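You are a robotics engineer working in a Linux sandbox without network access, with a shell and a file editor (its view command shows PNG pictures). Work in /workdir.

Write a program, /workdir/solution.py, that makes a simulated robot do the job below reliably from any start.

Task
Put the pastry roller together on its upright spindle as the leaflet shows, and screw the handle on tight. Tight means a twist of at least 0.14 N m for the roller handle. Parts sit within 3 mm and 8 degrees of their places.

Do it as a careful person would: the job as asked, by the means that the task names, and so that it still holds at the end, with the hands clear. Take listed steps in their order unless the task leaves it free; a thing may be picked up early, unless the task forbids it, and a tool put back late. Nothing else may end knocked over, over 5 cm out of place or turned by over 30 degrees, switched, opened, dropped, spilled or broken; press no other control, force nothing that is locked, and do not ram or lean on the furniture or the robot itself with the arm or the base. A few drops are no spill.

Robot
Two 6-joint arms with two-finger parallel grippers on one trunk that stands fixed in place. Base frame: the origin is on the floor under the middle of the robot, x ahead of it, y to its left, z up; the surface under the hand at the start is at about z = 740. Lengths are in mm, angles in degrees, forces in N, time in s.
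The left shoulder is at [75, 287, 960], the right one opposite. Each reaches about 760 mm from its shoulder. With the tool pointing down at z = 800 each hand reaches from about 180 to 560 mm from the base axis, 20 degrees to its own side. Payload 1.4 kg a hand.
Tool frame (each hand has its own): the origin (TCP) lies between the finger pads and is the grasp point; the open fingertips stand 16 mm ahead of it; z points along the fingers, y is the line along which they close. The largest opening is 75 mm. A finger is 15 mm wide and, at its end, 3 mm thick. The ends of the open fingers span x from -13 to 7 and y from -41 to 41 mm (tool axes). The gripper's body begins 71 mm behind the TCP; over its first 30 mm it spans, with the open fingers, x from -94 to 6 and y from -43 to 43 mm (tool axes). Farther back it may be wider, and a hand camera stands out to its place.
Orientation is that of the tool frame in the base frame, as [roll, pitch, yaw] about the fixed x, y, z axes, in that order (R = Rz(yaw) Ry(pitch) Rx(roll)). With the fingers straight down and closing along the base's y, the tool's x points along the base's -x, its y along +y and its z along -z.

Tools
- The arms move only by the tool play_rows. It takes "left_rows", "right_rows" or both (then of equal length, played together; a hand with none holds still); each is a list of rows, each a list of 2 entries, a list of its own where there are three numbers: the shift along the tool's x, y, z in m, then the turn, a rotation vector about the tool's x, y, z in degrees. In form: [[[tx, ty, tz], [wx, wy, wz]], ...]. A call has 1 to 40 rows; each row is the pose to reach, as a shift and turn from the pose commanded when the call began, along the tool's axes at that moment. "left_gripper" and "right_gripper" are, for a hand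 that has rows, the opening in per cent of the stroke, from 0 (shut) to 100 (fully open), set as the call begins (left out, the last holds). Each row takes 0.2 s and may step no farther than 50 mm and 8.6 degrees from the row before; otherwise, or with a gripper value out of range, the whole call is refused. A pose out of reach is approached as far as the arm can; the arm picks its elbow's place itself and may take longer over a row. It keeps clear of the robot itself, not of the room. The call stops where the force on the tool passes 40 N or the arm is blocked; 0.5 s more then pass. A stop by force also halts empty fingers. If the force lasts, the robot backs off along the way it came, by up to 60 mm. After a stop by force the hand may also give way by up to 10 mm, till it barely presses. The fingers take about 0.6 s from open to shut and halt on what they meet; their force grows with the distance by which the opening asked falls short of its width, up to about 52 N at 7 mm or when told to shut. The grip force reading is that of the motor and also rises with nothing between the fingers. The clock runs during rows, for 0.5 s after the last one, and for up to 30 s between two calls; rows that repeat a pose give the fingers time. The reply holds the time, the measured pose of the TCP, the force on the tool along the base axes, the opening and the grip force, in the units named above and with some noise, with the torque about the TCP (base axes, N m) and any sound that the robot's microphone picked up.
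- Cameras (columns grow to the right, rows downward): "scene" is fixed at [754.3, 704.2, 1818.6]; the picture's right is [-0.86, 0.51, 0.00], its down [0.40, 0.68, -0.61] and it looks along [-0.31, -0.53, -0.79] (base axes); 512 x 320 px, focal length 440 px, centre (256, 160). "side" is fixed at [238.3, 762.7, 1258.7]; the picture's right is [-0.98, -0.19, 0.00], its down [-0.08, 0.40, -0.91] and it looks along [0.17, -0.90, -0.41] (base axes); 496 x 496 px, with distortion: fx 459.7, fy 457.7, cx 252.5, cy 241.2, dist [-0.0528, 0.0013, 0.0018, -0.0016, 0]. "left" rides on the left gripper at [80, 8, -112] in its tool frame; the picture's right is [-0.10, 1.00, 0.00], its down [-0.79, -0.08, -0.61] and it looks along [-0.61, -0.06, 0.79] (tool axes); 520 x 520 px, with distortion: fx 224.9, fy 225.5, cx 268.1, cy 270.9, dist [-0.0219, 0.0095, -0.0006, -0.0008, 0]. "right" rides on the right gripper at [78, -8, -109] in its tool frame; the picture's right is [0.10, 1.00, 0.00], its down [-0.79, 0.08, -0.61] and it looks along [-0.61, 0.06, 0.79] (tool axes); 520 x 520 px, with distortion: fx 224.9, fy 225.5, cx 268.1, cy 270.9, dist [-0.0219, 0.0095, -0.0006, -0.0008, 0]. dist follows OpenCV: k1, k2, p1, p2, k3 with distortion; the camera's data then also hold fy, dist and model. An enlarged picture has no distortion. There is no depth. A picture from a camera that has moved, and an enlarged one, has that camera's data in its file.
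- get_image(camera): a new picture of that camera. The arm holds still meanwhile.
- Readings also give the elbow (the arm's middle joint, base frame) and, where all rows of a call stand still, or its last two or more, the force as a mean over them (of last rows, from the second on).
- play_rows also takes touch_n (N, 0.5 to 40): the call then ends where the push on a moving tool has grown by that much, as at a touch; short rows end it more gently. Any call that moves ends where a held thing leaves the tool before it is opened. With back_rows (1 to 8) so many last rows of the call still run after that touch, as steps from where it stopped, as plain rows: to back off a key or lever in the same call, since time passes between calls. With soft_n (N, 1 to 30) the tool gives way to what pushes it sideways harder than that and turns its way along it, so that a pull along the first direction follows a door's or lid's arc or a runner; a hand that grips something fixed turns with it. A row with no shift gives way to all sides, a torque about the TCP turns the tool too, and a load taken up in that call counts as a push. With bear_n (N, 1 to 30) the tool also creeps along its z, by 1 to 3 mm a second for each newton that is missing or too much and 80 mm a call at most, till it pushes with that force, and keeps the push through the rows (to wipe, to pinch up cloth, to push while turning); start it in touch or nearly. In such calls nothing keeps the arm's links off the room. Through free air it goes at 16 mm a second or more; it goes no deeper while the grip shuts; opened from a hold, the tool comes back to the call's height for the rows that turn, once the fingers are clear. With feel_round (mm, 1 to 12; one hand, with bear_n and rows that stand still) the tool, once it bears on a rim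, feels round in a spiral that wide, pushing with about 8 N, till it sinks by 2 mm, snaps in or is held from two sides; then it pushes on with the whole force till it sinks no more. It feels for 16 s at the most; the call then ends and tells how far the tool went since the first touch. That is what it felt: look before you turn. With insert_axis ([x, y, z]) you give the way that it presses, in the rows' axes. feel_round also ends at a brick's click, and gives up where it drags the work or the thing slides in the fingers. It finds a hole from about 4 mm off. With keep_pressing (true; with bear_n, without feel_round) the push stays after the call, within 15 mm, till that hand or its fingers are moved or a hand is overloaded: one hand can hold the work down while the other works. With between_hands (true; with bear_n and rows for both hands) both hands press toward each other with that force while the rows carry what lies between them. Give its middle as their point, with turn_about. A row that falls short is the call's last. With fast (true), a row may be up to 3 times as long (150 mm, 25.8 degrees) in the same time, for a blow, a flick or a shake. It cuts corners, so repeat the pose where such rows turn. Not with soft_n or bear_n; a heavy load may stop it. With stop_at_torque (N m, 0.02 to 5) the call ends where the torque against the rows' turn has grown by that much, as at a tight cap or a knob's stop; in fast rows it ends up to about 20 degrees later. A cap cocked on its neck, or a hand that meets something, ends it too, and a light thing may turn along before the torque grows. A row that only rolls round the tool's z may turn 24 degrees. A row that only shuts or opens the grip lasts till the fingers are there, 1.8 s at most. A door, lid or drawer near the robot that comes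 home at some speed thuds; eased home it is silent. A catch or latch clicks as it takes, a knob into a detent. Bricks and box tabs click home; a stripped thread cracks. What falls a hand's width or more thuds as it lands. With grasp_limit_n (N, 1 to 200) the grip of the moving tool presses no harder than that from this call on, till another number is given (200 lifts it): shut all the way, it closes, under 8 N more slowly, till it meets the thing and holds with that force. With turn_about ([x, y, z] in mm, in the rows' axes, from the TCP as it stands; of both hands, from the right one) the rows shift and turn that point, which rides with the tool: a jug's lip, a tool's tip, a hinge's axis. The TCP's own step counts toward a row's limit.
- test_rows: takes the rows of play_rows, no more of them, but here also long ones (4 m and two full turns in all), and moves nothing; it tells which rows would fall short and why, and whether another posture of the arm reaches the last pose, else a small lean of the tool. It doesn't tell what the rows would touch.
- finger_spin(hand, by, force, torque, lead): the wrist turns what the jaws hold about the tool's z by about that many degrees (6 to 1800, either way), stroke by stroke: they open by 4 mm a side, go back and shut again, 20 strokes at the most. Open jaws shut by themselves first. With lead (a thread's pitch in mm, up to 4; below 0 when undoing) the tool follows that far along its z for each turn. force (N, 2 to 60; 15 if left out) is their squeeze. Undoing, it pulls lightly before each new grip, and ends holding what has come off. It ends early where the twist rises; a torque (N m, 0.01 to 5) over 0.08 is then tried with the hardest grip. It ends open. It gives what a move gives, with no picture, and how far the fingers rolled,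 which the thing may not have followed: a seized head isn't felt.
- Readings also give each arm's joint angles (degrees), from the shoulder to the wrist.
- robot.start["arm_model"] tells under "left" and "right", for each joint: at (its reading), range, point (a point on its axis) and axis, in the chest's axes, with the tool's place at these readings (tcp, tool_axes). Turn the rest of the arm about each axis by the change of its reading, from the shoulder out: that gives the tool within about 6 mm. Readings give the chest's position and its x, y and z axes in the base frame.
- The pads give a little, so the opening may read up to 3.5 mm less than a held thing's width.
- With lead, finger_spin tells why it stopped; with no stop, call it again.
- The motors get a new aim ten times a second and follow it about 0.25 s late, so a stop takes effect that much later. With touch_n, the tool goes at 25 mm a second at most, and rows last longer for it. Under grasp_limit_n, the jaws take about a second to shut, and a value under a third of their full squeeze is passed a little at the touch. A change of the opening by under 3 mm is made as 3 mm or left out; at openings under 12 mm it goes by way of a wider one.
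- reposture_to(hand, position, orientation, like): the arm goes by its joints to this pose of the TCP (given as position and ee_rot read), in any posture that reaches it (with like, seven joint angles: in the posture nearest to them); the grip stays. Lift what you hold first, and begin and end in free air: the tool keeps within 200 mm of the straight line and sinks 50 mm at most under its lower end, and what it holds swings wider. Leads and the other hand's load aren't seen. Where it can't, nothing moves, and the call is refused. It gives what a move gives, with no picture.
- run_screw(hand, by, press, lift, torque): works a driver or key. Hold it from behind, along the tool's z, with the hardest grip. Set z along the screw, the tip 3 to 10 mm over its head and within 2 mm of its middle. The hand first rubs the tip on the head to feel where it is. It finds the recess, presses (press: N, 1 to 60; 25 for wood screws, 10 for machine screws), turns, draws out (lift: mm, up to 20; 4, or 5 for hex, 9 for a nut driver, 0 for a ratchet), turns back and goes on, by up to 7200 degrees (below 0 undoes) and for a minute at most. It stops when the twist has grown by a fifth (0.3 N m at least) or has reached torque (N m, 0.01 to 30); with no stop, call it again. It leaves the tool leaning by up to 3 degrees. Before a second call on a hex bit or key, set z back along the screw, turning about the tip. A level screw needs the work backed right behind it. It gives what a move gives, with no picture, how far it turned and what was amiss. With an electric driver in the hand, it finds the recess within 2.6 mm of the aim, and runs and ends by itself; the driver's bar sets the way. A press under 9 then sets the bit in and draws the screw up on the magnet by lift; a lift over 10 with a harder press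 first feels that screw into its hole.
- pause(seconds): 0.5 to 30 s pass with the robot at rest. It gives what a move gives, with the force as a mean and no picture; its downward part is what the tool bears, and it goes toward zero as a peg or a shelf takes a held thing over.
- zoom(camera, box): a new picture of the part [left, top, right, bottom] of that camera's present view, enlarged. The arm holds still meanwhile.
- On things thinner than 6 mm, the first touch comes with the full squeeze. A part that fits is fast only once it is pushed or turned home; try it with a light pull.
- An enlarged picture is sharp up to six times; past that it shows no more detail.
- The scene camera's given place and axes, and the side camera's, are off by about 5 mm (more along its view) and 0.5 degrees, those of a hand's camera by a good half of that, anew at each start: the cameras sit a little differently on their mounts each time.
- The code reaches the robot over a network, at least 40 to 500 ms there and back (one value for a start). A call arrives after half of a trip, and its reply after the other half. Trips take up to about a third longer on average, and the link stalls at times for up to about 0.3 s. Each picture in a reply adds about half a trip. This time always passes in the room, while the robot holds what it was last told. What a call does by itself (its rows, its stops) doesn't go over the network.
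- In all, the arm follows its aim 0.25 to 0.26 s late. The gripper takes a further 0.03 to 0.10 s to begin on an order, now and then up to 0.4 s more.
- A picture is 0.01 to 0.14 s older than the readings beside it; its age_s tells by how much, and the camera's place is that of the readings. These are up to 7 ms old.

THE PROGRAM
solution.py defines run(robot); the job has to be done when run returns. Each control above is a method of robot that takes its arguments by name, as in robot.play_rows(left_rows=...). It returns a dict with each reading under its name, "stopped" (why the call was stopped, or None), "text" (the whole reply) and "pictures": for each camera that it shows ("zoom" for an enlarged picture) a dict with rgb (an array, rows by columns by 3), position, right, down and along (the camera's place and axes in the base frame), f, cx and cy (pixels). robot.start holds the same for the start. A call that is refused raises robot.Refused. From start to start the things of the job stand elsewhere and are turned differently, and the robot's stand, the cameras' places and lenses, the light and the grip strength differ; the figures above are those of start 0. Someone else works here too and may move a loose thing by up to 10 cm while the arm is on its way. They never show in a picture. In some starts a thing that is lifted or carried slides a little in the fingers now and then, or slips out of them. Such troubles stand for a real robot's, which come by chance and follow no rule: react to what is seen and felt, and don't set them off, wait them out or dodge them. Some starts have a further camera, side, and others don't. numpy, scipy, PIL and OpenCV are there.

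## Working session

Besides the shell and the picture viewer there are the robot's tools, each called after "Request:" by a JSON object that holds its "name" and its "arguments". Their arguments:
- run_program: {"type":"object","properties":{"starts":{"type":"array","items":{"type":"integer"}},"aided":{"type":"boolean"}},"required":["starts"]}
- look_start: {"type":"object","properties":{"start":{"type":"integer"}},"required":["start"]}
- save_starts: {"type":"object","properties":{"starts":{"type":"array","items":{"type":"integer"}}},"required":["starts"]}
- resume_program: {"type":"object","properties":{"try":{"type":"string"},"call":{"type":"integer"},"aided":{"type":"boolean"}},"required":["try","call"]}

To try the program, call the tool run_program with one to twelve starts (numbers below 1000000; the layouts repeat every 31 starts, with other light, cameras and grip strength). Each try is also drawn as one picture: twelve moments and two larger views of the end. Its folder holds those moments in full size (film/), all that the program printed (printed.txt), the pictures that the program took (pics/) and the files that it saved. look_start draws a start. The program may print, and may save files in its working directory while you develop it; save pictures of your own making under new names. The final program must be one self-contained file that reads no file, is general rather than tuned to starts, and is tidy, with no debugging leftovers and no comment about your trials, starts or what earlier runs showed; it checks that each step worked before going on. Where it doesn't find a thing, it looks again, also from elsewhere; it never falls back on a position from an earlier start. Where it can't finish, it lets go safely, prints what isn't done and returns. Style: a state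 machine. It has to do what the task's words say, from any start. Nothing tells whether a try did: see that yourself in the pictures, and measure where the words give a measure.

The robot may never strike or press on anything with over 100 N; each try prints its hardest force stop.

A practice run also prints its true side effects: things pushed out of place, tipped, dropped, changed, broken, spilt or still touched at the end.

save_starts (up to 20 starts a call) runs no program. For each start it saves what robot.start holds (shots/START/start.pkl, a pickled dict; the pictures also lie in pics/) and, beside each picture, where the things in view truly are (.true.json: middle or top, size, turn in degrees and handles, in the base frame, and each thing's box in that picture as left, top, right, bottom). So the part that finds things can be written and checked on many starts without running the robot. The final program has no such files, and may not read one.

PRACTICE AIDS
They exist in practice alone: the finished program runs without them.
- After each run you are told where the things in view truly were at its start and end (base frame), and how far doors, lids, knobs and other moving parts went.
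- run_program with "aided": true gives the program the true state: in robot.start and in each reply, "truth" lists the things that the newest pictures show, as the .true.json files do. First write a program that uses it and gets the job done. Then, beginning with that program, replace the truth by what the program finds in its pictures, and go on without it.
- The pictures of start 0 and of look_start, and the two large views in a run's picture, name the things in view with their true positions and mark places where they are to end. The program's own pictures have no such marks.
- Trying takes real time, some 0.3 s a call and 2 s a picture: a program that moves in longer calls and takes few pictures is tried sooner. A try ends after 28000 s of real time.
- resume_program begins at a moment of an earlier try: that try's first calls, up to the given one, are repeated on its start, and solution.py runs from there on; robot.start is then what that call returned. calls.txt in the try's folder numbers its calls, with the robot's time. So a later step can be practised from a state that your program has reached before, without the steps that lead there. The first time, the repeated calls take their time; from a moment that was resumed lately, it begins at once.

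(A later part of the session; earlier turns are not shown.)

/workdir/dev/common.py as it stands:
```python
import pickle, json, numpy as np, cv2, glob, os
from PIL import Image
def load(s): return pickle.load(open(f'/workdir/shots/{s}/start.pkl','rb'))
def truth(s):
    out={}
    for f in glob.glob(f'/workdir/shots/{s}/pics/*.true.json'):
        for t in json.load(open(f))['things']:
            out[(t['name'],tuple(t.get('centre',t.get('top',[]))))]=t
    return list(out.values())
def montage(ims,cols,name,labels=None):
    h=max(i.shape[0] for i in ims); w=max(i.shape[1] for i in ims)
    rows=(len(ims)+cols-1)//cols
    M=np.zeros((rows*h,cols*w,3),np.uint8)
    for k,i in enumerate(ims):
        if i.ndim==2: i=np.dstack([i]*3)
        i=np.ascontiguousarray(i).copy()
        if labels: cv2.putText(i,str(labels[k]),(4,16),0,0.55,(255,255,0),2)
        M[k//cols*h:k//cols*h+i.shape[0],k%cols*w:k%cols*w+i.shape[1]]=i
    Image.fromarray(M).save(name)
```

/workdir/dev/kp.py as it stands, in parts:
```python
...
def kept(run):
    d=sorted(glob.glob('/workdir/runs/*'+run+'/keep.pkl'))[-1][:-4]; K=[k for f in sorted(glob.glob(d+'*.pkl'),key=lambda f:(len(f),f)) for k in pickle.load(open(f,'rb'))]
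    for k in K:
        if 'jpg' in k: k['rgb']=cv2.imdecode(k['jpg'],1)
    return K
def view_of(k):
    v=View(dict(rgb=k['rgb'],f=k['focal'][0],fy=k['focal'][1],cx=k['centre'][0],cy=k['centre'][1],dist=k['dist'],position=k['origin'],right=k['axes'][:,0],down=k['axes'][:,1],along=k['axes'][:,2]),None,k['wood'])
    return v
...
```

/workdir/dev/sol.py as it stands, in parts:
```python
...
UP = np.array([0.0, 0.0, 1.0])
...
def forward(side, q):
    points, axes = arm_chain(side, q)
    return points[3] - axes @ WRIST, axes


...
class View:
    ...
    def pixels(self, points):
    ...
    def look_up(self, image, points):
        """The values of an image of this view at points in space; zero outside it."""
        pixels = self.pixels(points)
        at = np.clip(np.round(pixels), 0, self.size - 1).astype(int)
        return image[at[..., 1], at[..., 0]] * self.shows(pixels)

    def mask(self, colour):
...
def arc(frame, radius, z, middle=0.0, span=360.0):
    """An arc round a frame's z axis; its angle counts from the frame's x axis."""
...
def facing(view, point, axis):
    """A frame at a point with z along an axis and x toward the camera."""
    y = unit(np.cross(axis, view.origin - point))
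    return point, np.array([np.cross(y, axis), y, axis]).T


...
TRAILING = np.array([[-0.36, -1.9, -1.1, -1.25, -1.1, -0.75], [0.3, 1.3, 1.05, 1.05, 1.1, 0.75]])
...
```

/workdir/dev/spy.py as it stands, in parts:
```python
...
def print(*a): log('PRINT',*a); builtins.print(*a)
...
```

```bash
cd /workdir && cp -r dev/src dev/src_v6 && ls runs | tail -30 && grep -n "PRINT\|TEXT\|STOP\|TEST" runs/030_start29/log.txt | cut -c1-220 | head -40; echo; grep -n "PRINT\|TEXT\|STOP\|TEST" runs/030_start331/log.txt | cut -c1-220 | head -40; echo;  grep -n "PRINT\|TEXT\|STOP\|TEST" runs/030_start17/log.txt | cut -c1-220 | head
```

```text
026_start19
026_start29
026_start5
027_start0
027_start11
027_start17
027_start19
027_start29
027_start5
028_start29
029_start0
029_start17
029_start19
029_start221
029_start231
029_start235
029_start237
029_start29
030_start17
030_start221
030_start235
030_start29
030_start311
030_start316
030_start318
030_start319
030_start322
030_start331
030_start336
030_start338
242:    TEXT 409 left hand out of reach, approached as far as the arm can: row 1 (row 1: the arm can't take that pose from this posture; short by 0.0 mm and 3.0 degrees)
256:PRINT Setback: the roller handle does not show where it was seen.
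260:PRINT Setback: no end collar was found.
263:    TEST 465 left hand would fall short: row 1, 2 (row 1: joint 4 at its end (1 is at the shoulder); short by 10.0 mm and 2.0 degrees; another posture of the arm r
264:PRINT Setback: the left arm would fall short of a pose.
267:    TEST 466 left hand would fall short: row 1, 2 (row 1: joint 4 at its end (1 is at the shoulder); short by 10.0 mm and 1.0 degrees; another posture of the arm r
268:PRINT Setback: the left arm would fall short of a pose.
271:    TEST 467 left hand would fall short: row 1, 2 (row 1: joint 4 at its end (1 is at the shoulder); short by 10.0 mm and 1.0 degrees; another posture of the arm r
272:PRINT Setback: the left arm would fall short of a pose.
275:    TEST 468 left hand would fall short: row 1, 2 (row 1: joint 4 at its end (1 is at the shoulder); short by 10.0 mm and 1.0 degrees; another posture of the arm r
276:PRINT Setback: the left arm would fall short of a pose.
279:    TEST 469 left hand would fall short: row 1, 2 (row 1: joint 4 at its end (1 is at the shoulder); short by 10.0 mm and 1.0 degrees; another posture of the arm r
280:PRINT Setback: the left arm would fall short of a pose.
283:    TEST 470 left hand would fall short: row 1, 2 (row 1: joint 4 at its end (1 is at the shoulder); short by 9.0 mm and 1.0 degrees; another posture of the arm re
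284:PRINT Setback: the left arm would fall short of a pose.
287:    TEST 471 left hand would fall short: row 1, 2 (row 1: joint 4 at its end (1 is at the shoulder); short by 10.0 mm and 1.0 degrees; another posture of the arm r
288:PRINT Setback: the left arm would fall short of a pose.
291:    TEST 472 left hand would fall short: row 1, 2 (row 1: joint 4 at its end (1 is at the shoulder); short by 10.0 mm and 1.0 degrees; another posture of the arm r
292:PRINT Setback: the left arm would fall short of a pose.
295:    TEST 473 left hand would fall short: row 1, 2 (row 1: joint 4 at its end (1 is at the shoulder); short by 9.0 mm and 1.0 degrees; another posture of the arm re
296:PRINT Setback: the left arm would fall short of a pose.
298:    TEST 474 left hand would fall short: row 1, 2 (row 1: the arm can't take that pose from this posture; short by 17.0 mm and 2.0 degrees; another posture of the 
299:PRINT While drawing clear: the left arm would fall short of a pose.
300:PRINT Not done: the end collar is not on; the roller handle is not on; the handle is not tight.

218:    TEXT 367 right hand out of reach, approached as far as the arm can: row 1 (row 1: the arm can't take that pose from this posture; short by 0.0 mm and 4.0 degrees)
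243:    TEST 424 right hand would fall short: row 7, 8, 9, 10 (row 7: the arm can't take that pose from this posture; short by 8.0 mm and 1.0 degrees; another posture 
244:PRINT Setback: the right arm would fall short of a pose.
247:    TEST 427 right hand would fall short: row 1, 2, 3, 4, 5 (row 1: the arm can't take that pose from this posture; short by 21.0 mm and 3.0 degrees; another postu
248:PRINT Setback: the right arm would fall short of a pose.
250:    TEST 428 right hand would fall short: row 1, 2, 3, 4, 5, 6, 7, 8, 9, 10 (row 1: the arm can't take that pose from this posture; short by 7.0 mm and 3.0 degrees
251:PRINT Setback: the right arm would fall short of a pose.
253:    TEST 429 right hand would fall short: row 1, 2, 3, 4, 5, 6, 7, 8, 9, 10 (row 1: the arm can't take that pose from this posture; short by 7.0 mm and 3.0 degrees
254:PRINT Setback: the right arm would fall short of a pose.
256:    TEST 430 right hand would fall short: row 1, 2, 3, 4, 5, 6, 7, 8, 9, 10 (row 1: the arm can't take that pose from this posture; short by 7.0 mm and 3.0 degrees
257:PRINT Setback: the right arm would fall short of a pose.
259:    TEST 431 right hand would fall short: row 1, 2, 3, 4, 5, 6, 7, 8, 9, 10 (row 1: the arm can't take that pose from this posture; short by 7.0 mm and 3.0 degrees
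260:PRINT Setback: the right arm would fall short of a pose.
262:    TEST 432 right hand would fall short: row 1, 2, 3, 4, 5, 6, 7, 8, 9, 10 (row 1: the arm can't take that pose from this posture; short by 7.0 mm and 3.0 degrees
263:PRINT Setback: the right arm would fall short of a pose.
265:    TEST 433 right hand would fall short: row 1, 2, 3, 4, 5, 6, 7, 8, 9, 10 (row 1: the arm can't take that pose from this posture; short by 7.0 mm and 3.0 degrees
266:PRINT Setback: the right arm would fall short of a pose.
268:    TEST 434 right hand would fall short: row 1, 2, 3, 4, 5, 6, 7, 8, 9, 10 (row 1: the arm can't take that pose from this posture; short by 7.0 mm and 3.0 degrees
269:PRINT Setback: the right arm would fall short of a pose.
271:    TEST 435 right hand would fall short: row 1, 2, 3, 4, 5, 6, 7, 8, 9, 10 (row 1: the arm can't take that pose from this posture; short by 7.0 mm and 3.0 degrees
272:PRINT Setback: the right arm would fall short of a pose.
274:    TEST 436 right hand would fall short: row 1, 2, 3, 4, 5, 6, 7, 8, 9, 10 (row 1: the arm can't take that pose from this posture; short by 7.0 mm and 3.0 degrees
275:PRINT Setback: the right arm would fall short of a pose.
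277:    TEST 437 right hand would fall short: row 1, 2, 3, 4, 5, 6, 7, 8, 9, 10 (row 1: the arm can't take that pose from this posture; short by 7.0 mm and 3.0 degrees
278:PRINT While drawing clear: the right arm would fall short of a pose.
280:    TEST 438 right hand would fall short: row 1, 2, 3, 4, 5 (row 1: the arm can't take that pose from this posture; short by 21.0 mm and 3.0 degrees; another postu
281:PRINT While drawing clear: the right arm would fall short of a pose.
283:    TEST 439 right hand would fall short: row 1, 2 (row 1: the arm can't take that pose from this posture; short by 21.0 mm and 3.0 degrees; another posture of the
284:PRINT While drawing clear: the right arm would fall short of a pose.
285:    TEST 440 right hand would fall short: row 1, 2, 3, 4, 5 (row 1: the arm can't take that pose from this posture; short by 11.0 mm and 1.0 degrees; another postu
286:PRINT While drawing clear: the right arm would fall short of a pose.
287:PRINT Not done: the end collar is not on; the roller handle is not on; the handle is not tight.

219:    TEXT 396 right hand out of reach, approached as far as the arm can: row 1 (row 1: the arm can't take that pose from this posture; short by 0.0 mm and 3.0 degrees)
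307:    TEXT 596 right hand out of reach, approached as far as the arm can: row 1 (row 1: the arm can't take that pose from this posture; short by 0.0 mm and 4.0 degrees)
345:    STOP 741 stopped in row 6 (right hand): the held thing left the tool; the commanded pose is now the measured one
352:PRINT The roller is assembled and its handle is tight.
```

```bash
cd /workdir && for s in 221 235 319 338 318 336 311 316 322; do echo == $s; grep -n "PRINT\|TEXT\|STOP\|TEST" runs/030_start$s/log.txt | cut -c1-200 | head -14; done; cat dev/t43.py dev/t63.py dev/kp.py dev/snaps.py
```

```text
== 221
161:PRINT Setback: the right arm finds no clear way.
170:PRINT Setback: the right arm finds no clear way.
179:PRINT Setback: the right arm finds no clear way.
188:PRINT Setback: the right arm finds no clear way.
197:PRINT Setback: the right arm finds no clear way.
206:PRINT Setback: the right arm finds no clear way.
215:PRINT Setback: the right arm finds no clear way.
224:PRINT Setback: the right arm finds no clear way.
233:PRINT Setback: the right arm finds no clear way.
242:PRINT Setback: the right arm finds no clear way.
251:PRINT Setback: the right arm finds no clear way.
253:PRINT Not done: the short spacer is not on; the spiked wheel is not on; the long spacer is not on; the crimping wheel is not on; the end collar is not on; the roller handle is not on; the handle i
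== 235
255:PRINT Setback: the roller handle does not show where it was seen.
333:PRINT The roller is assembled and its handle is tight.
== 319
319:PRINT The roller is assembled and its handle is tight.
== 338
333:PRINT The roller is assembled and its handle is tight.
== 318
310:PRINT The roller is assembled and its handle is tight.
== 336
220:PRINT Setback: the crimping wheel does not show on the stack.
316:PRINT The roller is assembled and its handle is tight.
== 311
249:    STOP 374 stopped in row 1 (right hand): the force on the tool passed its limit at 40 N (the readings are from after the stop); the commanded pose is now the measured one
329:PRINT The roller is assembled and its handle is tight.
== 316
175:PRINT Setback: the fingers did not come down round the spiked wheel.
294:PRINT Setback: the fingers did not come down round the roller handle.
376:PRINT The roller is assembled and its handle is tight.
== 322
330:PRINT The roller is assembled and its handle is tight.
from snaps import *
import sys
for run in sys.argv[1:]:
  for n,name,j in snaps(run,lambda n,s:s=='recover'):
    g=j.grasp
    if g and not j.hold:
        a=j.arm; miss=a.pose[0]-g.pose()[0]; F=np.array([unit(np.cross(g.axes[:,1],UP)),g.axes[:,1],UP]).T
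        print(run,n,g.thing.kind.name,a.name,g.thing.point,'lean',round(lean_of(g.axes)),round(lean_of(a.pose[1]),1),'miss',miss@F,'aim-read',(a.aim[0]-a.read[0])@F,'q',a.q)
from snaps import *
import sys
M=pickle.load(open(f'../runs/{sys.argv[1]}/moves.pkl','rb'))
for k in M:
    if int(sys.argv[2])<=k['call']<=int(sys.argv[3]):
        s=k['side']; print(k['call'],k['state'][:5],s,int(k['ok']),int(k['known']),'n' if k['nudge'] else ' ','a-q',k['a1']-k['q1'],'F',np.round(k['F']),'a',k['a1'].round())
from common import *
import sol
from sol import *
np.set_printoptions(precision=1,suppress=True,linewidth=200)
def kept(run):
    d=sorted(glob.glob('/workdir/runs/*'+run+'/keep.pkl'))[-1][:-4]; K=[k for f in sorted(glob.glob(d+'*.pkl'),key=lambda f:(len(f),f)) for k in pickle.load(open(f,'rb'))]
    for k in K:
        if 'jpg' in k: k['rgb']=cv2.imdecode(k['jpg'],1)
    return K
def view_of(k):
    v=View(dict(rgb=k['rgb'],f=k['focal'][0],fy=k['focal'][1],cx=k['centre'][0],cy=k['centre'][1],dist=k['dist'],position=k['origin'],right=k['axes'][:,0],down=k['axes'][:,1],along=k['axes'][:,2]),None,k['wood'])
    return v
if __name__=='__main__':
    import sys
    K=kept(sys.argv[1]); tags=sys.argv[2].split(','); cols=int(sys.argv[3]); sz=int(sys.argv[4])
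    S=[(i,k) for i,k in enumerate(K) if k['tag'] in tags]
    if len(sys.argv)>5: S=eval('S['+sys.argv[5]+']')
    montage([cv2.resize(k['rgb'],(sz,sz),interpolation=cv2.INTER_AREA) for i,k in S],cols,'m1.png',[f"{i} {k['tag']}" for i,k in S])
from common import *
from sol import *
import zlib
np.set_printoptions(precision=1,suppress=True,linewidth=220)
def restore(j,snap):
    objs={}; kinds={k.name:k for k in(CRIMPER,SPIKED,LONG,SHORT,COLLAR,HANDLE,PLATE)}
    def un(p):
        if p[0]=='K': return kinds[p[1]]
        if p[0]=='R': return objs[p[1]]
        if p[0]=='Z': return np.cumsum(np.frombuffer(zlib.decompress(p[2]),'i1'),dtype='i1').reshape(p[1]).astype(float)
        if p[0]=='L': return [un(x) for x in p[1]]
        if p[0]=='P': return p[1].astype(float) if isinstance(p[1],np.ndarray) and p[1].dtype=='f2' else p[1]
        if p[0]=='V': o=View.__new__(View); o.__dict__.update({k:un(v) for k,v in p[1].items()}); return o
        c=globals()[p[2]]; o=Bench() if c is Bench else Arm(j.robot,'left') if c is Arm and 'left_position' in j.robot.start else c.__new__(c); objs[p[1]]=o
        if c is Arm: o.robot=j.robot
        o.__dict__.update({k:un(v) for k,v in p[3].items()})
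        if c is Bench: o.bare=o.clutter>0
        return o
    j.__dict__.update({k:un(v) for k,v in snap.items()})

class R:
    Refused=KeyError; start=load(0)
def snaps(run,want=None):
    f=open(f'/workdir/runs/{run}/snap.pkl','rb')
    while True:
        try: n,name,snap=pickle.load(f)
        except EOFError: return
        if want and not want(n,name): continue
        j=Job(R()); restore(j,snap); yield n,name,j
def lean_of(a): return np.degrees(np.arctan2(-a[2,0],-a[2,2]))
```

```bash
cd /workdir && sed -n 232,262p runs/030_start29/log.txt | cut -c1-200; cd dev; python3 t63.py 030_start29 404 416; echo; sed -n 210,222p ../runs/030_start331/log.txt | cut -c1-200; python3 t63.py 030_start331 362 372; sed -n 212,222p ../runs/030_start17/log.txt | cut -c1-200;  python3 t63.py 030_start17 392 400;  sed -n 300,310p ../runs/030_start17/log.txt | cut -c1-200; python3 t63.py 030_start17 592 600; sed -n 340,350p ../runs/030_start17/log.txt | cut -c1-200
```

```text
   hold [ 1.4  0.  15.1] gap 51.0
align call 393 t 580
    settle 2 [-1.8  0.2 -1.3]
    fit_part #69 moved [-1.6 -0.3  0.9] axis [ 2.2  0.7 57.3] s 0.67
    fit_tip #69 moved [-0.3  0.4  1.1] axis [ 0.   0.1 57.3] s 0.68
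    ERR crimpi left [0.3 0.1 0.4] miss [-2.1 -2.  23.4] tilt [2.3 0.6]
    nudge 6 0.3
enter call 402 t 591
    nudge 0 0.8
thread call 406 t 596
    TEXT 409 left hand out of reach, approached as far as the arm can: row 1 (row 1: the arm can't take that pose from this posture; short by 0.0 mm and 3.0 degrees)
inspect call 411 t 603
    fit_part #70 moved [-0.3  0.2 -0.9] axis [ 0.4  0.1 57.3] s 0.48
choose call 412 t 603 end collar
   right [ 295.8 -205.   754. ] yaw 119 lean -10 roll 0 gap 54.0 syaw None
approach call 414 t 610
    fit_part #72 moved [ 4.6 -1.7  1.5] axis [-56.7   7.1   3.8] s 0.45
    fit_part #72 moved [ 6.5 -2.  -7.8] axis [-56.9   6.3   2.1] s 0.41
    fit_part #72 moved [ 6.3  0.4 -5.2] axis [-56.9   6.6   2. ] s 0.39
    fit_part #72 moved [  8.5  -5.2 -12.7] axis [-56.2  11.   -1.1] s 0.31
    fit_part #72 moved [ 10.    3.5 -15.5] axis [-57.2   2.5  -1.6] s 0.31
    fit_part #72 moved [ 8.5 -7.7 -1.5] axis [-55.   16.   -1.3] s 0.24
    fit_part #72 moved [ 4.9  9.6 -5.4] axis [-57.2  -1.5   3.3] s 0.23
    fit_part #72 moved [ 12.  -11.7 -28. ] axis [-53.2  21.1   1.9] s 0.24
PRINT Setback: the roller handle does not show where it was seen.
recover call 419 t 619
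survey call 421 t 624
choose call 455 t 663 end collar
PRINT Setback: no end collar was found.
recover call 455 t 663
survey call 455 t 663
404 enter 1 1 1   a-q [-0.3 -2.2  1.1 -2.  -0.8  0.6] F [ 5. -5.  0.] a [42. 19. 81. 51. 87.  1.]
406 enter 1 1 1   a-q [-0.3 -2.1  1.  -1.9 -0.8  0.6] F [ 5. -6.  2.] a [42. 19. 83. 49. 87.  1.]
408 threa 1 1 1   a-q [ 0.3 -2.   0.6 -1.7  0.9 -1.1] F [ 4. -4.  1.] a [43. 19. 89. 42. 89. -1.]
409 threa 1 1 1   a-q [ 0.3 -2.1  0.7 -1.8  1.  -1.1] F [ 0. -1. -0.] a [43. 19. 89. 42. 89. -1.]
411 threa 1 1 1   a-q [ 0.2 -3.9  5.  -4.2  1.  -1. ] F [ 2. -5.  2.] a [ 42.   6. 104.  41.  89.  -1.]
414 choos 1 1 1   a-q [-3.8 -5.9  6.6 -4.2 -2.2 -2.3] F [ 0. -1. -4.] a [ -4. -31. 102.  79.  91.  -1.]
415 appro -1 1 1   a-q [-0.3 -0.3 -0.7  0.6  0.6 -0.6] F [-0.  1. -4.] a [ -4. -30.  98.  79.  91.  -1.]

    settle 2 [ 0.9 -1.5 -1.5]
    fit_part #63 moved [-1.6 -0.4  0.6] axis [ 1.3 -0.1 57.3] s 0.74
    fit_tip #63 moved [-2.7 -0.   1.5] axis [ 0.   0.1 57.3] s 0.76
    ERR crimpi right [-0.1 -0.7  0.4] miss [ 2.9 -1.  27.4] tilt [ 1.3 -0. ]
    nudge 2 0.7
enter call 358 t 637
    nudge 2 0.6
thread call 364 t 646
    TEXT 367 right hand out of reach, approached as far as the arm can: row 1 (row 1: the arm can't take that pose from this posture; short by 0.0 mm and 4.0 degrees)
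inspect call 369 t 654
    fit_part #64 moved [0.1 0.2 0.1] axis [ 0.   0.2 57.3] s 0.59
choose call 370 t 654 end collar
   right [ 353.1 -255.1  744.5] yaw -66 lean 35 roll 0 gap 50.0 syaw 25
362 enter -1 1 1 n a-q [-0.2 -2.8  1.1 -1.7 -0.7  0.7] F [7. 4. 1.] a [24. 35. 61. 49. 89. -1.]
364 enter -1 1 1   a-q [-0.3 -2.8  1.4 -2.3 -0.7  0.7] F [9. 4. 0.] a [24. 34. 64. 47. 89. -1.]
366 threa -1 1 1   a-q [ 0.3 -2.5  0.6 -1.4  0.9  0.6] F [8. 3. 1.] a [24. 33. 72. 39. 91. -1.]
367 threa -1 1 1   a-q [ 0.4 -2.7  0.9 -1.7  1.1  0.7] F [ 1. -0. -0.] a [24. 33. 72. 39. 91. -1.]
369 threa -1 1 1   a-q [ 0.4 -4.9  7.4 -8.2  1.1  0.7] F [6. 3. 2.] a [24. 19. 91. 33. 91. -1.]
371 appro -1 1 1   a-q [ 0.3 -5.   7.4 -8.2  0.9  0.6] F [6. 4. 2.] a [24. 19. 91. 33. 91. -1.]
    fit_part #64 moved [-1.6 -0.3  0.7] axis [ 0.7  0.1 57.3] s 0.72
    fit_tip #64 moved [-1.1 -0.3  1.4] axis [-0.  -0.3 57.3] s 0.74
    ERR crimpi right [ 2.7  0.4 -1.7] miss [ 0.  -1.4 22.3] tilt [0.7 0.1]
    nudge 2 0.3
enter call 389 t 588
    nudge 0 0.4
thread call 393 t 593
    TEXT 396 right hand out of reach, approached as far as the arm can: row 1 (row 1: the arm can't take that pose from this posture; short by 0.0 mm and 3.0 degrees)
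inspect call 398 t 600
    fit_part #65 moved [-1.5 -0.3 -0.1] axis [ 0.8  0.1 57.3] s 0.57
choose call 399 t 600 end collar
393 enter -1 1 1   a-q [-0.4 -1.4  0.9 -1.5 -1.2  0.8] F [4. 5. 1.] a [37. 19. 85. 52. 89. -2.]
395 threa -1 1 1   a-q [-0.2 -1.8  1.4 -2.   1.   1. ] F [4. 4. 1.] a [38. 19. 90. 46. 92. -2.]
396 threa -1 1 1   a-q [-0.3 -1.9  1.5 -2.1  1.1  1.1] F [-1. -0.  0.] a [38. 19. 90. 46. 92. -2.]
398 threa -1 1 1   a-q [ 0.2 -3.8  5.  -3.2  1.1  0.8] F [5. 4. 2.] a [ 37.   7. 104.  45.  92.  -4.]
400 appro -1 1 1   a-q [ 0.1 -3.8  4.7 -3.1  1.1  0.8] F [5. 4. 1.] a [ 37.   7. 104.  45.  92.  -4.]
enter call 570 t 786
    fit_tip #84 moved [-1.7 -1.1  0.1] axis [ 0.2  0.1 57.3] s 0.71
    ERR roller right [-0.9 -0.3  0.7] miss [1.4 0.8 6.2] tilt [-0.3 -0.3] close [-1.6 -1.2  0.1] [-0.3 -0.3 -0. ]
    nudge 6 0.5
    joint #85 [ 0.7  0.3 -0.2] gap 7.3 s 0.78 F [-1.3, -1.2, 5.0] [([385.0, -42.0, 992.0], -141.0, 0), ([385.0, -42.0, 853.0], -88.0, 0)]
engage call 582 t 795
    joint #86 [-8.8  3.1 -0.2] gap 6.9 s 0.71 F [2.6, 2.0, -7.1] [([377.0, -42.0, 995.0], 106.0, 2), ([381.0, -42.0, 856.0], -89.0, 2)]
    TEXT 596 right hand out of reach, approached as far as the arm can: row 1 (row 1: the arm can't take that pose from this posture; short by 0.0 mm and 4.0 degrees)
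regrip call 596 t 817
    joint #87 [-1.3 -0.  -0.3] gap 7.0 s 0.74 F [0.7, -4.6, 0.0] [([384.0, -42.0, 992.0], 106.0, 0), ([384.0, -42.0, 853.0], -88.0, 0)]
    joint #88 [-0.6  0.6 -0.6] gap 7.0 s 0.81 F [-7.3, 1.7, -0.7] [([384.0, -42.0, 992.0], 107.0, 0), ([384.0, -42.0, 853.0], -88.0, 0)]
592 engag -1 1 1   a-q [ 0.9 -2.9 -0.7  0.9  3.2  3.1] F [ 3.  2. -7.] a [ 60.  10. 111.  16. 168.  48.]
595 engag -1 1 1   a-q [ 0.5  0.8  2.1 -5.   1.9  3.4] F [-2.  4.  6.] a [ 60.  14. 115.   7. 168.  48.]
596 engag -1 1 1   a-q [ 0.6  0.8  2.1 -4.9  1.8  3.7] F [ 0.  1. -1.] a [ 60.  14. 115.   7. 168.  48.]
598 regri -1 1 1   a-q [ 0.4  0.2  1.5 -2.1  1.7  4.4] F [ 1. -5.  0.] a [ 59.  16. 111.  16. 168.  47.]
regrip call 722 t 1032
screw call 725 t 1040
    gaps [25.9, 25.8, 25.8, 25.9] Tz [0.13, 0.15, 0.19, 0.13] grip 8.9 F [-2.3, -3.3, 2.0]
regrip call 734 t 1053
screw call 737 t 1062
    STOP 741 stopped in row 6 (right hand): the held thing left the tool; the commanded pose is now the measured one
    gaps [28.3, 25.8, 26.9, 20.2] Tz [0.05, 0.0, 0.28, 0.17] grip 8.7 F [-4.6, -3.1, 2.0]
regrip call 746 t 1076
screw call 749 t 1084
    gaps [28.8, 26.4, 27.7, 26.6] Tz [0.03, 0.13, 0.44, 0.13] grip 9.4 F [-4.1, -2.9, 1.9]
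    joint #89 [-0.7 -2.  -4.7] gap 2.3 s 0.79 F [0.2, -2.1, 0.9] [([384.0, -42.0, 987.0], -141.0, 0), ([384.0, -42.0, 853.0], -88.0, 0)]
```

```bash
cd /workdir/dev && cat > t67.py <<'E'
from snaps import *
import sys,glob
rows=[]
for f in sorted(glob.glob('../runs/0[23][09]_*/moves.pkl')):
    run=f.split('/')[2]
    if run[:3] not in('029','030'): continue
    M=pickle.load(open(f,'rb'))
    ex=[]
    for k in M:
        if k['ok'] and k['known'] and not k['nudge'] and k['rows']>12 and k['state'] in('approach','choose','calibrate','survey','align','take','finish','revisit'):
            d=k['a1']-k['q1']; e=np.maximum(TRAILING[0]-d,d-TRAILING[1]); ex.append((round(e.max(),1),int(e.argmax()),k['call'],k['state']))
    print(run,sorted(ex)[::-1][:4])
E
python3 t67.py
```

```text
030_start17 [(np.float64(6.4), 3, 530, 'align'), (np.float64(6.3), 3, 416, 'take'), (np.float64(6.0), 3, 561, 'align'), (np.float64(6.0), 3, 534, 'align')]
030_start221 [(np.float64(2.1), 2, 683, 'survey'), (np.float64(1.1), 1, 427, 'approach'), (np.float64(1.0), 2, 283, 'align'), (np.float64(1.0), 1, 387, 'approach')]
030_start235 [(np.float64(2.0), 3, 348, 'take'), (np.float64(1.5), 3, 535, 'align'), (np.float64(1.5), 3, 237, 'take'), (np.float64(1.4), 3, 141, 'take')]
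030_start29 [(np.float64(5.9), 3, 452, 'survey'), (np.float64(5.9), 2, 449, 'survey'), (np.float64(5.6), 2, 414, 'choose'), (np.float64(4.0), 2, 457, 'survey')]
030_start311 [(np.float64(1.7), 3, 372, 'take'), (np.float64(1.7), 3, 338, 'take'), (np.float64(1.2), 1, 248, 'take'), (np.float64(1.1), 3, 435, 'align')]
030_start316 [(np.float64(1.8), 2, 418, 'approach'), (np.float64(1.4), 3, 674, 'align'), (np.float64(1.4), 2, 240, 'take'), (np.float64(1.3), 1, 444, 'take')]
030_start318 [(np.float64(1.7), 3, 431, 'align'), (np.float64(1.7), 2, 184, 'approach'), (np.float64(1.3), 3, 429, 'align'), (np.float64(1.2), 1, 248, 'take')]
030_start319 [(np.float64(2.2), 1, 268, 'take'), (np.float64(1.5), 1, 464, 'take'), (np.float64(1.4), 0, 84, 'choose'), (np.float64(1.2), 3, 474, 'align')]
030_start322 [(np.float64(1.7), 3, 279, 'take'), (np.float64(1.7), 3, 210, 'take'), (np.float64(1.5), 3, 408, 'align'), (np.float64(1.3), 3, 374, 'take')]
030_start331 [(np.float64(11.6), 2, 420, 'align'), (np.float64(10.6), 2, 422, 'align'), (np.float64(6.1), 3, 413, 'take'), (np.float64(5.8), 3, 387, 'take')]
030_start336 [(np.float64(1.9), 3, 269, 'take'), (np.float64(1.5), 2, 194, 'approach'), (np.float64(1.1), 3, 489, 'take'), (np.float64(1.1), 0, 261, 'approach')]
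030_start338 [(np.float64(1.6), 1, 258, 'take'), (np.float64(1.3), 1, 251, 'take'), (np.float64(1.2), 1, 241, 'approach'), (np.float64(1.1), 1, 341, 'take')]
```

```bash
cd /workdir/dev && python3 t43.py 030_start316; sed -n 150,178p ../runs/030_start316/log.txt | cut -c1-160;  sed -n 272,312p ../runs/030_start316/log.txt | cut -c1-160; sed -n 212,232p ../runs/030_start336/log.txt | cut -c1-160;  sed -n 240,275p ../runs/030_start235/log.txt | cut -c1-160
```

```text
030_start316 332 spiked wheel right [379.7 200.3 746. ] lean 25 25.6 miss [-1.3  0.5  9.1] aim-read [ -4.8  -1.3 -20.1] q [57.  70.1 44.  37.5 86.1 -0.6]
030_start316 592 roller handle right [ 628.9 -111.7  754. ] lean 35 36.1 miss [ 1.5 -2.1 10.8] aim-read [ -6.1   5.6 -21.8] q [ 13.   68.1  50.7  30.6  62.4 -40.3]
    ERR short  right [ 1.4 -0.4 -0.3] miss [-1.7  0.2 17.7] tilt [0.3 0.1]
    nudge 0 0.8
enter call 279 t 401
    nudge 0 0.6
thread call 283 t 407
inspect call 288 t 417
    fit_part #47 moved [ 0.8  0.4 -0.2] axis [ 0.2 -0.4 57.3] s 0.69
choose call 289 t 417 spiked wheel
   right [377.2 198.6 746. ] yaw 58 lean 25 roll 0 gap 75.0 syaw 30
approach call 289 t 417
    fit_part #49 moved [ 2.3  0.2 -0.6] axis [ 0.2 -0.7 57.3] s 0.7
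   trim [-2.3 -2.7 -2.9] next take
take call 294 t 426
    settle 2 [ -1.6  -3.4 -11.2]
    nudge 2 0.4
    fit_part #50 moved [ 1.2 -2.  -1. ] axis [ 0.  -0.8 57.3] s 0.71
    settle 2 [-1.4 -2.2 -6.1]
    nudge 2 0.2
    fit_part #51 moved [-0.1 -0.  -0.2] axis [ 0.  -0.8 57.3] s 0.71
    settle 2 [-1.6 -2.2 -7.8]
    nudge 8 1.8
    fit_part #52 moved [-0.1 -0.2  0.3] axis [ 0.  -0.8 57.3] s 0.7
    settle 2 [-1.2 -2.2 -7.8]
    nudge 6 0.9
    fit_part #53 moved [-0.   0.  -0.1] axis [-0.  -0.7 57.3] s 0.7
PRINT Setback: the fingers did not come down round the spiked wheel.
recover call 332 t 468
survey call 334 t 472
choose call 374 t 520 spiked wheel
    nudge 8 1.5
thread call 539 t 749
inspect call 544 t 756
    fit_part #91 moved [ 0.6 -2.4 -0.1] axis [ 0.2  0.5 57.3] s 0.62
choose call 545 t 756 roller handle
   right [ 629.2 -107.9  754. ] yaw 60 lean 35 roll 0 gap 54.0 syaw None
approach call 547 t 760
    fit_part #93 moved [-6.6 -1.2 -0.5] axis [-57.    5.8   1. ] s 0.67
   trim [1.  3.9 0.5] next take
take call 552 t 770
    settle 2 [ -4.8  -1.  -12.1]
    nudge 8 1.5
    fit_part #94 moved [-1.9 -2.9 -0.8] axis [-57.1   5.2  -0.2] s 0.66
    settle 2 [ 2.1 -0.1  3.8]
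    nudge 8 8.0
    fit_part #95 moved [-0.1  0.1 -0.2] axis [-57.    5.7   0.2] s 0.7
    settle 2 [-2.6  1.1 -8. ]
    nudge 4 0.8
    fit_part #96 moved [-0.4  0.5 -0.3] axis [-57.2   2.6   0.4] s 0.71
    settle 2 [ 0.1 -0.6  3.9]
    nudge 0 0.7
    fit_part #97 moved [0.2 0.4 0.3] axis [-57.1   4.7   0.2] s 0.71
PRINT Setback: the fingers did not come down round the roller handle.
recover call 592 t 814
survey call 594 t 818
choose call 628 t 863 roller handle
   right [ 623. -113.  754.] yaw 60 lean 20 roll -15 gap 54.0 syaw None
approach call 630 t 868
    fit_part #111 moved [ 0.9 -4.2 -0.1] axis [-56.4  -9.9  -0.5] s 0.62
   trim [-2.3  1.2  0.1] next take
take call 635 t 877
    settle 2 [ 3.5 -9.2 -0.7]
    nudge 2 0.6
    fit_part #112 moved [-1.9 -3.4 -1.7] axis [-57.   -6.    1.7] s 0.69
   hold [ 8.6 -0.   9.8] gap 25.2
lay_aside call 645 t 892
choose call 654 t 911 roller handle
   right [ 439.  -239.5  753. ] yaw 9 lean -10 roll 0 gap 54.0 syaw 30
approach call 654 t 911
    fit_part #114 moved [-1.7  1.4  2.8] axis [-55.1  15.7   1.6] s 0.69
   trim [ 2.8 -1.7 -2.4] next take
    fit_tip #64 moved [ 1.4 -0.4  0.5] axis [ 0.  -0.1 57.3] s 0.59
    ERR crimpi left [ 4.3 -0.4 -0.2] miss [ 0.1  0.1 21.8] tilt [ 0.3 -0.1]
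    nudge 0 0.1
enter call 377 t 546
    nudge 0 0.7
thread call 381 t 552
inspect call 386 t 560
    fit_part #65 moved [0.7 0.5 0.3] axis [ 0.4 -0.  57.3] s 0.54
PRINT Setback: the crimping wheel does not show on the stack.
recover call 387 t 560
survey call 387 t 560
revisit call 424 t 602
inspect call 429 t 613
    fit_part #79 moved [15.  -4.1 -2. ] axis [ 4.5  0.2 57.1] s 0.69
choose call 430 t 613 end collar
   left [286.3 -40.6 744.5] yaw -56 lean 25 roll 0 gap 50.0 syaw -39
approach call 430 t 613
    fit_part #81 moved [ 1.   0.1 -1.5] axis [ 0.2  0.1 57.3] s 0.7
   trim [-2.   2.9 -3.9] next take
take call 435 t 621
    settle 2 [ 0.1 -2.4  3.4]
    nudge 0 0.9
thread call 437 t 626
inspect call 442 t 632
    fit_part #70 moved [ 0.8 -1.7 -0.2] axis [-0.2  0.4 57.3] s 0.64
choose call 443 t 632 roller handle
   left [518.7 157.  754. ] yaw 70 lean -10 roll 0 gap 54.0 syaw None
approach call 443 t 632
    fit_part #72 moved [  0.6   9.9 -11.2] axis [57.1  2.4  3.7] s 0.27
    fit_part #72 moved [  1.   10.1 -11.7] axis [57.2  2.1  2.8] s 0.27
    fit_part #72 moved [-9.4  9.9  6.4] axis [56.2  9.9  5.1] s 0.32
    fit_part #72 moved [-18.   12.8  22.5] axis [56.8 -7.2 -0.9] s 0.25
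    fit_part #72 moved [-13.    6.9  13.3] axis [52.3 23.1  3.5] s 0.36
    fit_part #72 moved [  2.    8.6 -13. ] axis [ 55.5 -14.2   1.1] s 0.18
    fit_part #72 moved [-6.9  8.2  4.4] axis [51.7 24.6 -2. ] s 0.45
    fit_part #72 moved [-5.  12.9  0.7] axis [ 51.2 -25.7  -0.9] s 0.17
PRINT Setback: the roller handle does not show where it was seen.
recover call 448 t 641
survey call 450 t 645
choose call 484 t 685 roller handle
   left [504.6 154.  754. ] yaw 90 lean -15 roll 0 gap 54.0 syaw None
approach call 486 t 690
    fit_part #86 moved [-0.4 -0.2 -3.7] axis [54.6 17.1  2.9] s 0.6
   trim [-3.7  0.3  3.2] next take
take call 491 t 698
    settle 2 [ 0.4 -1.3  0.3]
    nudge 4 1.0
    fit_part #87 moved [ 2.  -0.8  1.1] axis [56.2 11.4 -0.4] s 0.58
   hold [-8.3 -0.   2.3] gap 28.6
lay_aside call 503 t 714
choose call 514 t 738 roller handle
   left [439.1 202.2 753. ] yaw 45 lean -10 roll 0 gap 54.0 syaw -30
approach call 514 t 738
    fit_part #89 moved [-1.5  1.   0.4] axis [-57.2  -2.1   2.1] s 0.68
   trim [ 4.2 -1.6  0.2] next take
take call 521 t 750
    settle 2 [ 2.1 -0.   2.1]
```

```bash
cd /workdir/dev && cat > t68.py <<'E'
from snaps import *
import sys
M=pickle.load(open(f'../runs/{sys.argv[1]}/moves.pkl','rb'))
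for k in M:
    if int(sys.argv[2])<=k['call']<=int(sys.argv[3]):
        s=k['side']; print(k['call'],k['state'][:5],k['rows'],'n' if k['nudge'] else ' ','dq',k['q1']-k['q0'],'a-q',k['a1']-k['q1'],'lag',k['lag'][k['forth'],range(6)],'F',np.round(k['F']),'z',forward(s,k['q1'])[0][2].round(1))
E
python3 t68.py 030_start316 290 332; echo; python3 t68.py 030_start316 548 592
```

```text
290 appro 6   dq [ 0.  -0.1 -0.   0.1  0.1  0. ] a-q [-0.6 -1.8  1.4 -1.5 -1.1  0.6] lag [-0.5 -1.9  1.4 -1.5 -1.2  0.9] F [5. 3. 1.] z 919.6
292 appro 25   dq [ 28.8  53.9 -66.3  17.    0.8   1. ] a-q [ 0.2  1.8 -1.7  1.2  1.  -0.8] lag [ 0.4  1.8 -2.4  2.1  1.2 -0.7] F [ -7. -11.  -0.] z 814.7
296 take 14   dq [-0.3  4.7 -2.4 -1.3 -0.3  0.1] a-q [-0.4  0.8  1.2 -1.4 -1.2  0.6] lag [-0.5  1.8  1.4 -1.5 -1.2  0.9] F [1. 3. 2.] z 783.0
298 take 3 n dq [-0.  -0.2  0.7 -1.6 -0.1 -0. ] a-q [-0.4  1.   0.5 -0.7 -1.3  0.6] lag [-0.4  1.   1.2 -1.4 -1.2  0.7] F [-4. -5.  1.] z 783.2
300 take 10   dq [ 0.   0.9  1.3 -3.   0.   0. ] a-q [-0.5  1.6  1.7 -1.7 -1.3  0.6] lag [-0.4  1.   1.2 -1.4 -1.2  0.7] F [0. 2. 2.] z 771.1
303 take 15   dq [-0.2 -1.9 -0.3  3.7 -0.3 -0.7] a-q [-0.4  0.6  0.8 -1.2 -0.9  0.9] lag [-0.4  1.   1.2 -1.4 -1.2  0.7] F [2. 4. 2.] z 787.2
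305 take 3 n dq [-0.  -0.1  0.2 -0.8  0.1  0. ] a-q [-0.4  0.7  0.6 -1.1 -1.   0.9] lag [-0.4  1.   0.9 -1.3 -1.   0.8] F [3. 3. 1.] z 788.0
307 take 12   dq [ 0.   0.9  2.1 -4.   0.1  0.1] a-q [-0.4  2.   1.1 -1.4 -1.1  0.8] lag [-0.4  1.   0.9 -1.3 -1.   0.8] F [-0.  0.  2.] z 772.1
310 take 15   dq [ 0.1 -1.5 -0.5  3.6  0.4  0.3] a-q [-0.5  0.8 -0.3 -0.4 -1.2  0.6] lag [-0.4  1.   0.9 -1.3 -1.   0.8] F [3. 6. 1.] z 785.2
312 take 3 n dq [-0.  -0.1  0.1 -0.2 -0.  -0. ] a-q [-0.5  0.8 -0.4 -1.1 -1.2  0.6] lag [-0.4  1.   0.1 -0.6 -1.2  0.6] F [-2. -1.  0.] z 785.3
314 take 3 n dq [ 0.   0.   0.2 -0.3  0.   0. ] a-q [-0.5  0.8 -0.6 -0.8 -1.2  0.6] lag [-0.4  1.   0.1 -0.6 -1.2  0.6] F [-2. -4.  1.] z 784.2
316 take 3 n dq [-0.   0.2 -1.   0.2 -0.  -0. ] a-q [-0.5  0.6  0.4 -1.3 -1.2  0.6] lag [-0.4  1.   0.1 -0.6 -1.2  0.6] F [-2. -1.  1.] z 787.7
318 take 3 n dq [ 0.  -0.2  0.3 -0.4  0.   0. ] a-q [-0.5  0.8 -0.1 -0.9 -1.3  0.6] lag [-0.4  1.   0.1 -0.6 -1.2  0.6] F [-5. -6.  1.] z 787.8
320 take 12   dq [ 0.   1.2  0.8 -3.   0.   0. ] a-q [-0.5  1.8  1.5 -1.7 -1.3  0.6] lag [-0.4  1.   0.1 -0.6 -1.2  0.6] F [1. 2. 2.] z 775.1
323 take 14   dq [-0.1 -1.8  0.5  3.5 -0.2 -0.5] a-q [-0.4  0.3 -0.1 -0.5 -1.2  0.8] lag [-0.4  1.   0.1 -0.6 -1.2  0.6] F [2. 6. 1.] z 785.4
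325 take 3 n dq [ 0.  -0.1  0.2 -0.4 -0.1  0. ] a-q [-0.5  0.4 -0.3 -0.7 -1.2  0.8] lag [-0.4  1.  -0.  -0.5 -1.2  0.8] F [1. 4. 0.] z 785.6
327 take 3 n dq [-0.   0.  -0.   0.1 -0.  -0. ] a-q [-0.4  0.3 -0.3 -1.  -1.2  0.8] lag [-0.4  1.  -0.  -0.5 -1.2  0.8] F [-4. -8. -0.] z 785.4
329 take 3 n dq [ 0.   0.2 -0.7  0.  -0.1  0. ] a-q [-0.5  0.2  0.4 -1.  -1.2  0.8] lag [-0.4  1.  -0.  -0.5 -1.2  0.8] F [0. 2. 2.] z 787.7
331 take 12   dq [ 0.   1.3  1.  -3.1 -0.1  0. ] a-q [-0.5  1.6  1.1 -1.5 -1.1  0.8] lag [-0.4  1.  -0.  -0.5 -1.2  0.8] F [-1. -1.  2.] z 772.6

548 appro 6   dq [-0.3  0.   0.1  0.1  0.1 -0.2] a-q [-0.  -0.2  0.7  1.1  1.1  0.9] lag [-0.4 -1.   0.8  1.1  1.1  0.7] F [ 2. -1.  2.] z 1099.2
550 appro 32   dq [ 18.4  98.3 -61.3 -35.5 -28.  -40.4] a-q [ 0.3  1.5 -0.2 -1.1 -1.3 -0.8] lag [ 0.4  1.9 -1.5 -1.3 -1.3 -1. ] F [-11.  -2.   0.] z 818.7
554 take 14   dq [-0.6  0.1  7.6 -5.3  0.3  1. ] a-q [-0.4  0.6  0.6 -1.2 -1.4  0.5] lag [-0.4  1.6  0.8 -1.1 -1.3  0.7] F [4. 1. 2.] z 781.2
556 take 3 n dq [-0.  -0.2  0.4 -0.5 -0.7 -0. ] a-q [-0.6  0.7  0.2 -2.  -1.6  0.5] lag [-0.4  0.8  0.6 -1.2 -1.4  0.6] F [-5. -0.  1.] z 782.0
558 take 3 n dq [-0.2  0.   0.2 -1.3 -0.5  0.1] a-q [-0.6  0.7 -0.1 -1.  -1.6  0.4] lag [-0.4  0.8  0.6 -1.2 -1.4  0.6] F [3. 1. 1.] z 782.6
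560 take 3 n dq [-0.2  0.  -0.  -0.2 -0.6  0.2] a-q [-0.6  0.7 -0.1 -1.2 -1.5  0.4] lag [-0.4  0.8  0.6 -1.2 -1.4  0.6] F [-3.  0.  2.] z 783.3
562 take 3 n dq [-0.2  0.1 -0.3 -0.  -0.5 -0. ] a-q [-0.5  0.6  0.2 -1.2 -1.5  0.4] lag [-0.4  0.8  0.6 -1.2 -1.4  0.6] F [1. 0. 1.] z 783.9
564 take 11   dq [-0.1  0.9  0.3 -2.4 -0.3 -0.1] a-q [-0.4  1.9  1.4 -1.8 -1.2  0.5] lag [-0.4  0.8  0.6 -1.2 -1.4  0.6] F [1. 1. 3.] z 776.9
567 take 15   dq [ 0.2 -3.   0.5  3.8  1.9 -1.2] a-q [-0.3  0.7  1.5 -1.7 -1.   1. ] lag [-0.4  0.8  0.6 -1.2 -1.4  0.6] F [3. 0. 2.] z 796.6
569 take 3 n dq [ 0.   0.1  2.  -1.1  0.1  0.3] a-q [-0.3  0.9 -0.4 -0.6 -1.3  0.7] lag [-0.3  0.7  1.4 -1.6 -1.1  0.9] F [2. 0. 1.] z 785.7
571 take 3 n dq [-0.  -0.1  0.3 -0.8 -0.5  0. ] a-q [-0.4  1.  -0.7 -1.7 -1.   0.6] lag [-0.3  0.7  1.4 -1.6 -1.1  0.9] F [-6. -0.  0.] z 787.0
573 take 3 n dq [ 0.  -0.   0.1 -0.   0.   0. ] a-q [-0.5  1.1 -0.7 -1.9 -1.4  0.6] lag [-0.3  0.7  1.4 -1.6 -1.1  0.9] F [-10.  -1.   1.] z 787.0
575 take 3 n dq [-0.   0.1 -0.9 -1.3 -0.1  0.1] a-q [-0.5  0.9  0.1 -0.7 -1.3  0.6] lag [-0.3  0.7  1.4 -1.6 -1.1  0.9] F [2. 2. 2.] z 792.7
577 take 14   dq [-0.1  2.1  1.5 -4.2 -0.3  0.1] a-q [-0.4  1.5  1.4 -1.8 -1.1  0.5] lag [-0.3  0.7  1.4 -1.6 -1.1  0.9] F [-2. -0.  2.] z 769.6
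580 take 16   dq [ 0.4 -3.1  1.3  5.   1.3  0.3] a-q [-0.5  0.1  0.9 -1.1 -1.3  0.5] lag [-0.3  0.7  1.4 -1.6 -1.1  0.9] F [5. 0. 0.] z 784.4
582 take 3 n dq [-0.3  0.1  0.8 -1.1 -0.5 -0.1] a-q [-0.4  0.   0.1 -0.7 -1.4  0.7] lag [-0.5  0.3  1.  -1.2 -1.3  0.6] F [6. 1. 0.] z 780.7
584 take 3 n dq [-0.2 -0.1  0.3 -0.7 -0.7  0. ] a-q [-0.5  0.2 -0.2 -1.1 -1.5  0.6] lag [-0.5  0.3  1.  -1.2 -1.3  0.6] F [-1.  1.  1.] z 781.9
586 take 11   dq [-0.1  0.3  1.4 -2.8 -0.2  0. ] a-q [-0.4  2.   0.4 -1.3 -1.3  0.6] lag [-0.5  0.3  1.  -1.2 -1.3  0.6] F [-2.  0.  3.] z 775.4
589 take 17   dq [ 0.5 -0.3 -4.8  6.1  1.4 -0.3] a-q [-0.5  1.   0.4 -1.  -1.6  0.7] lag [-0.5  0.3  1.  -1.2 -1.3  0.6] F [3. 1. 1.] z 796.1
591 take 15   dq [ 0.   2.4  1.  -4.8 -0.1 -0. ] a-q [-0.5  1.7  1.5 -1.5 -1.5  0.7] lag [-0.5  0.8  0.5 -1.1 -1.5  0.6] F [0. 1. 3.] z 773.7
```

```bash
cd /workdir/dev && cat t25.py | head -30; cat > t69.py <<'E'
from kp import *
K=kept('030_start336'); k=K[65]; v=view_of(k); r=k['fits'][0][2]
point=r[0]; frame=facing(v,point,UP)
pts=np.concatenate([arc(frame,rad,6,0,220) for rad in(7.5,8.5,9.5)])
print({c:v.look_up(v.mask(c),pts).mean() for c in('brass','blue','red','orange','pale')})
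T=np.array([v.look_up(v.tint[...,i],pts).ravel() for i in range(3)]); np.set_printoptions(precision=2); print(np.percentile(T,[10,50,90],axis=1), v.wood)
im=k['rgb'].copy()
for p in v.pixels(pts).reshape(-1,2): cv2.circle(im,tuple(int(x) for x in p),1,(255,0,255),-1)
K2=kept('030_start235'); K3=kept('030_start29')
montage([cv2.resize(x,(520,520)) for x in(im,K[79]['rgb'],K2[71]['rgb'],K2[72]['rgb'],K3[71]['rgb'],K3[72]['rgb'])],3,'m1.png',['336 65','336 79','235 71','235 72','29 71','29 72'])
E
python3 t69.py
```

```text
from kp import *
import sys
def draw(v,shapes,sz=600,pad=25):
    im=(255*(v.rgb/255.)**0.6).astype('u1'); P=v.pixels(np.concatenate(shapes)).reshape(-1,2)
    lo,hi=P.min(0),P.max(0); c=(lo+hi)/2; h=(hi-lo).max()/2+pad; s=sz/(2*h)
    M=np.array([[s,0,sz/2-s*c[0]],[0,s,sz/2-s*c[1]]]); im=cv2.warpAffine(im,M,(sz,sz),flags=cv2.INTER_CUBIC)
    for p in P: cv2.circle(im,tuple(np.round((M@[*p,1])*16).astype(int)),12,(0,255,0),-1,cv2.LINE_AA,4)
    return im
if __name__=='__main__':
  K=kept('025_start2'); ims=[];lab=[]
  for i in (3,4,5):
    k=K[i]; v=view_of(k); r=[f for f in k['fits'] if f[0]=='fit_tip'][-1][2]
    print(i,v.rgb.shape,v.focal,np.linalg.norm(r[0]-v.origin),(r[0]-v.origin)[2]); ims.append(draw(v,[capped_tip_shape(v,r[0],r[1])])); lab.append(i)
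  for i in (6,7,8):
    k=K[i]; v=view_of(k); ims.append(cv2.resize((255*(v.rgb/255.)**0.6).astype('u1'),(600,600))); lab.append(i)
  montage(ims,3,'m1.png',lab)
{'brass': np.float64(0.037037037037037035), 'blue': np.float64(0.0), 'red': np.float64(0.0), 'orange': np.float64(0.0), 'pale': np.float64(0.0)}
[[ 0.02 -0.4  -0.8 ]
 [ 0.04 -0.27 -0.49]
 [ 0.04 -0.24 -0.46]] [ 0.22 -0.37  4.88]
```

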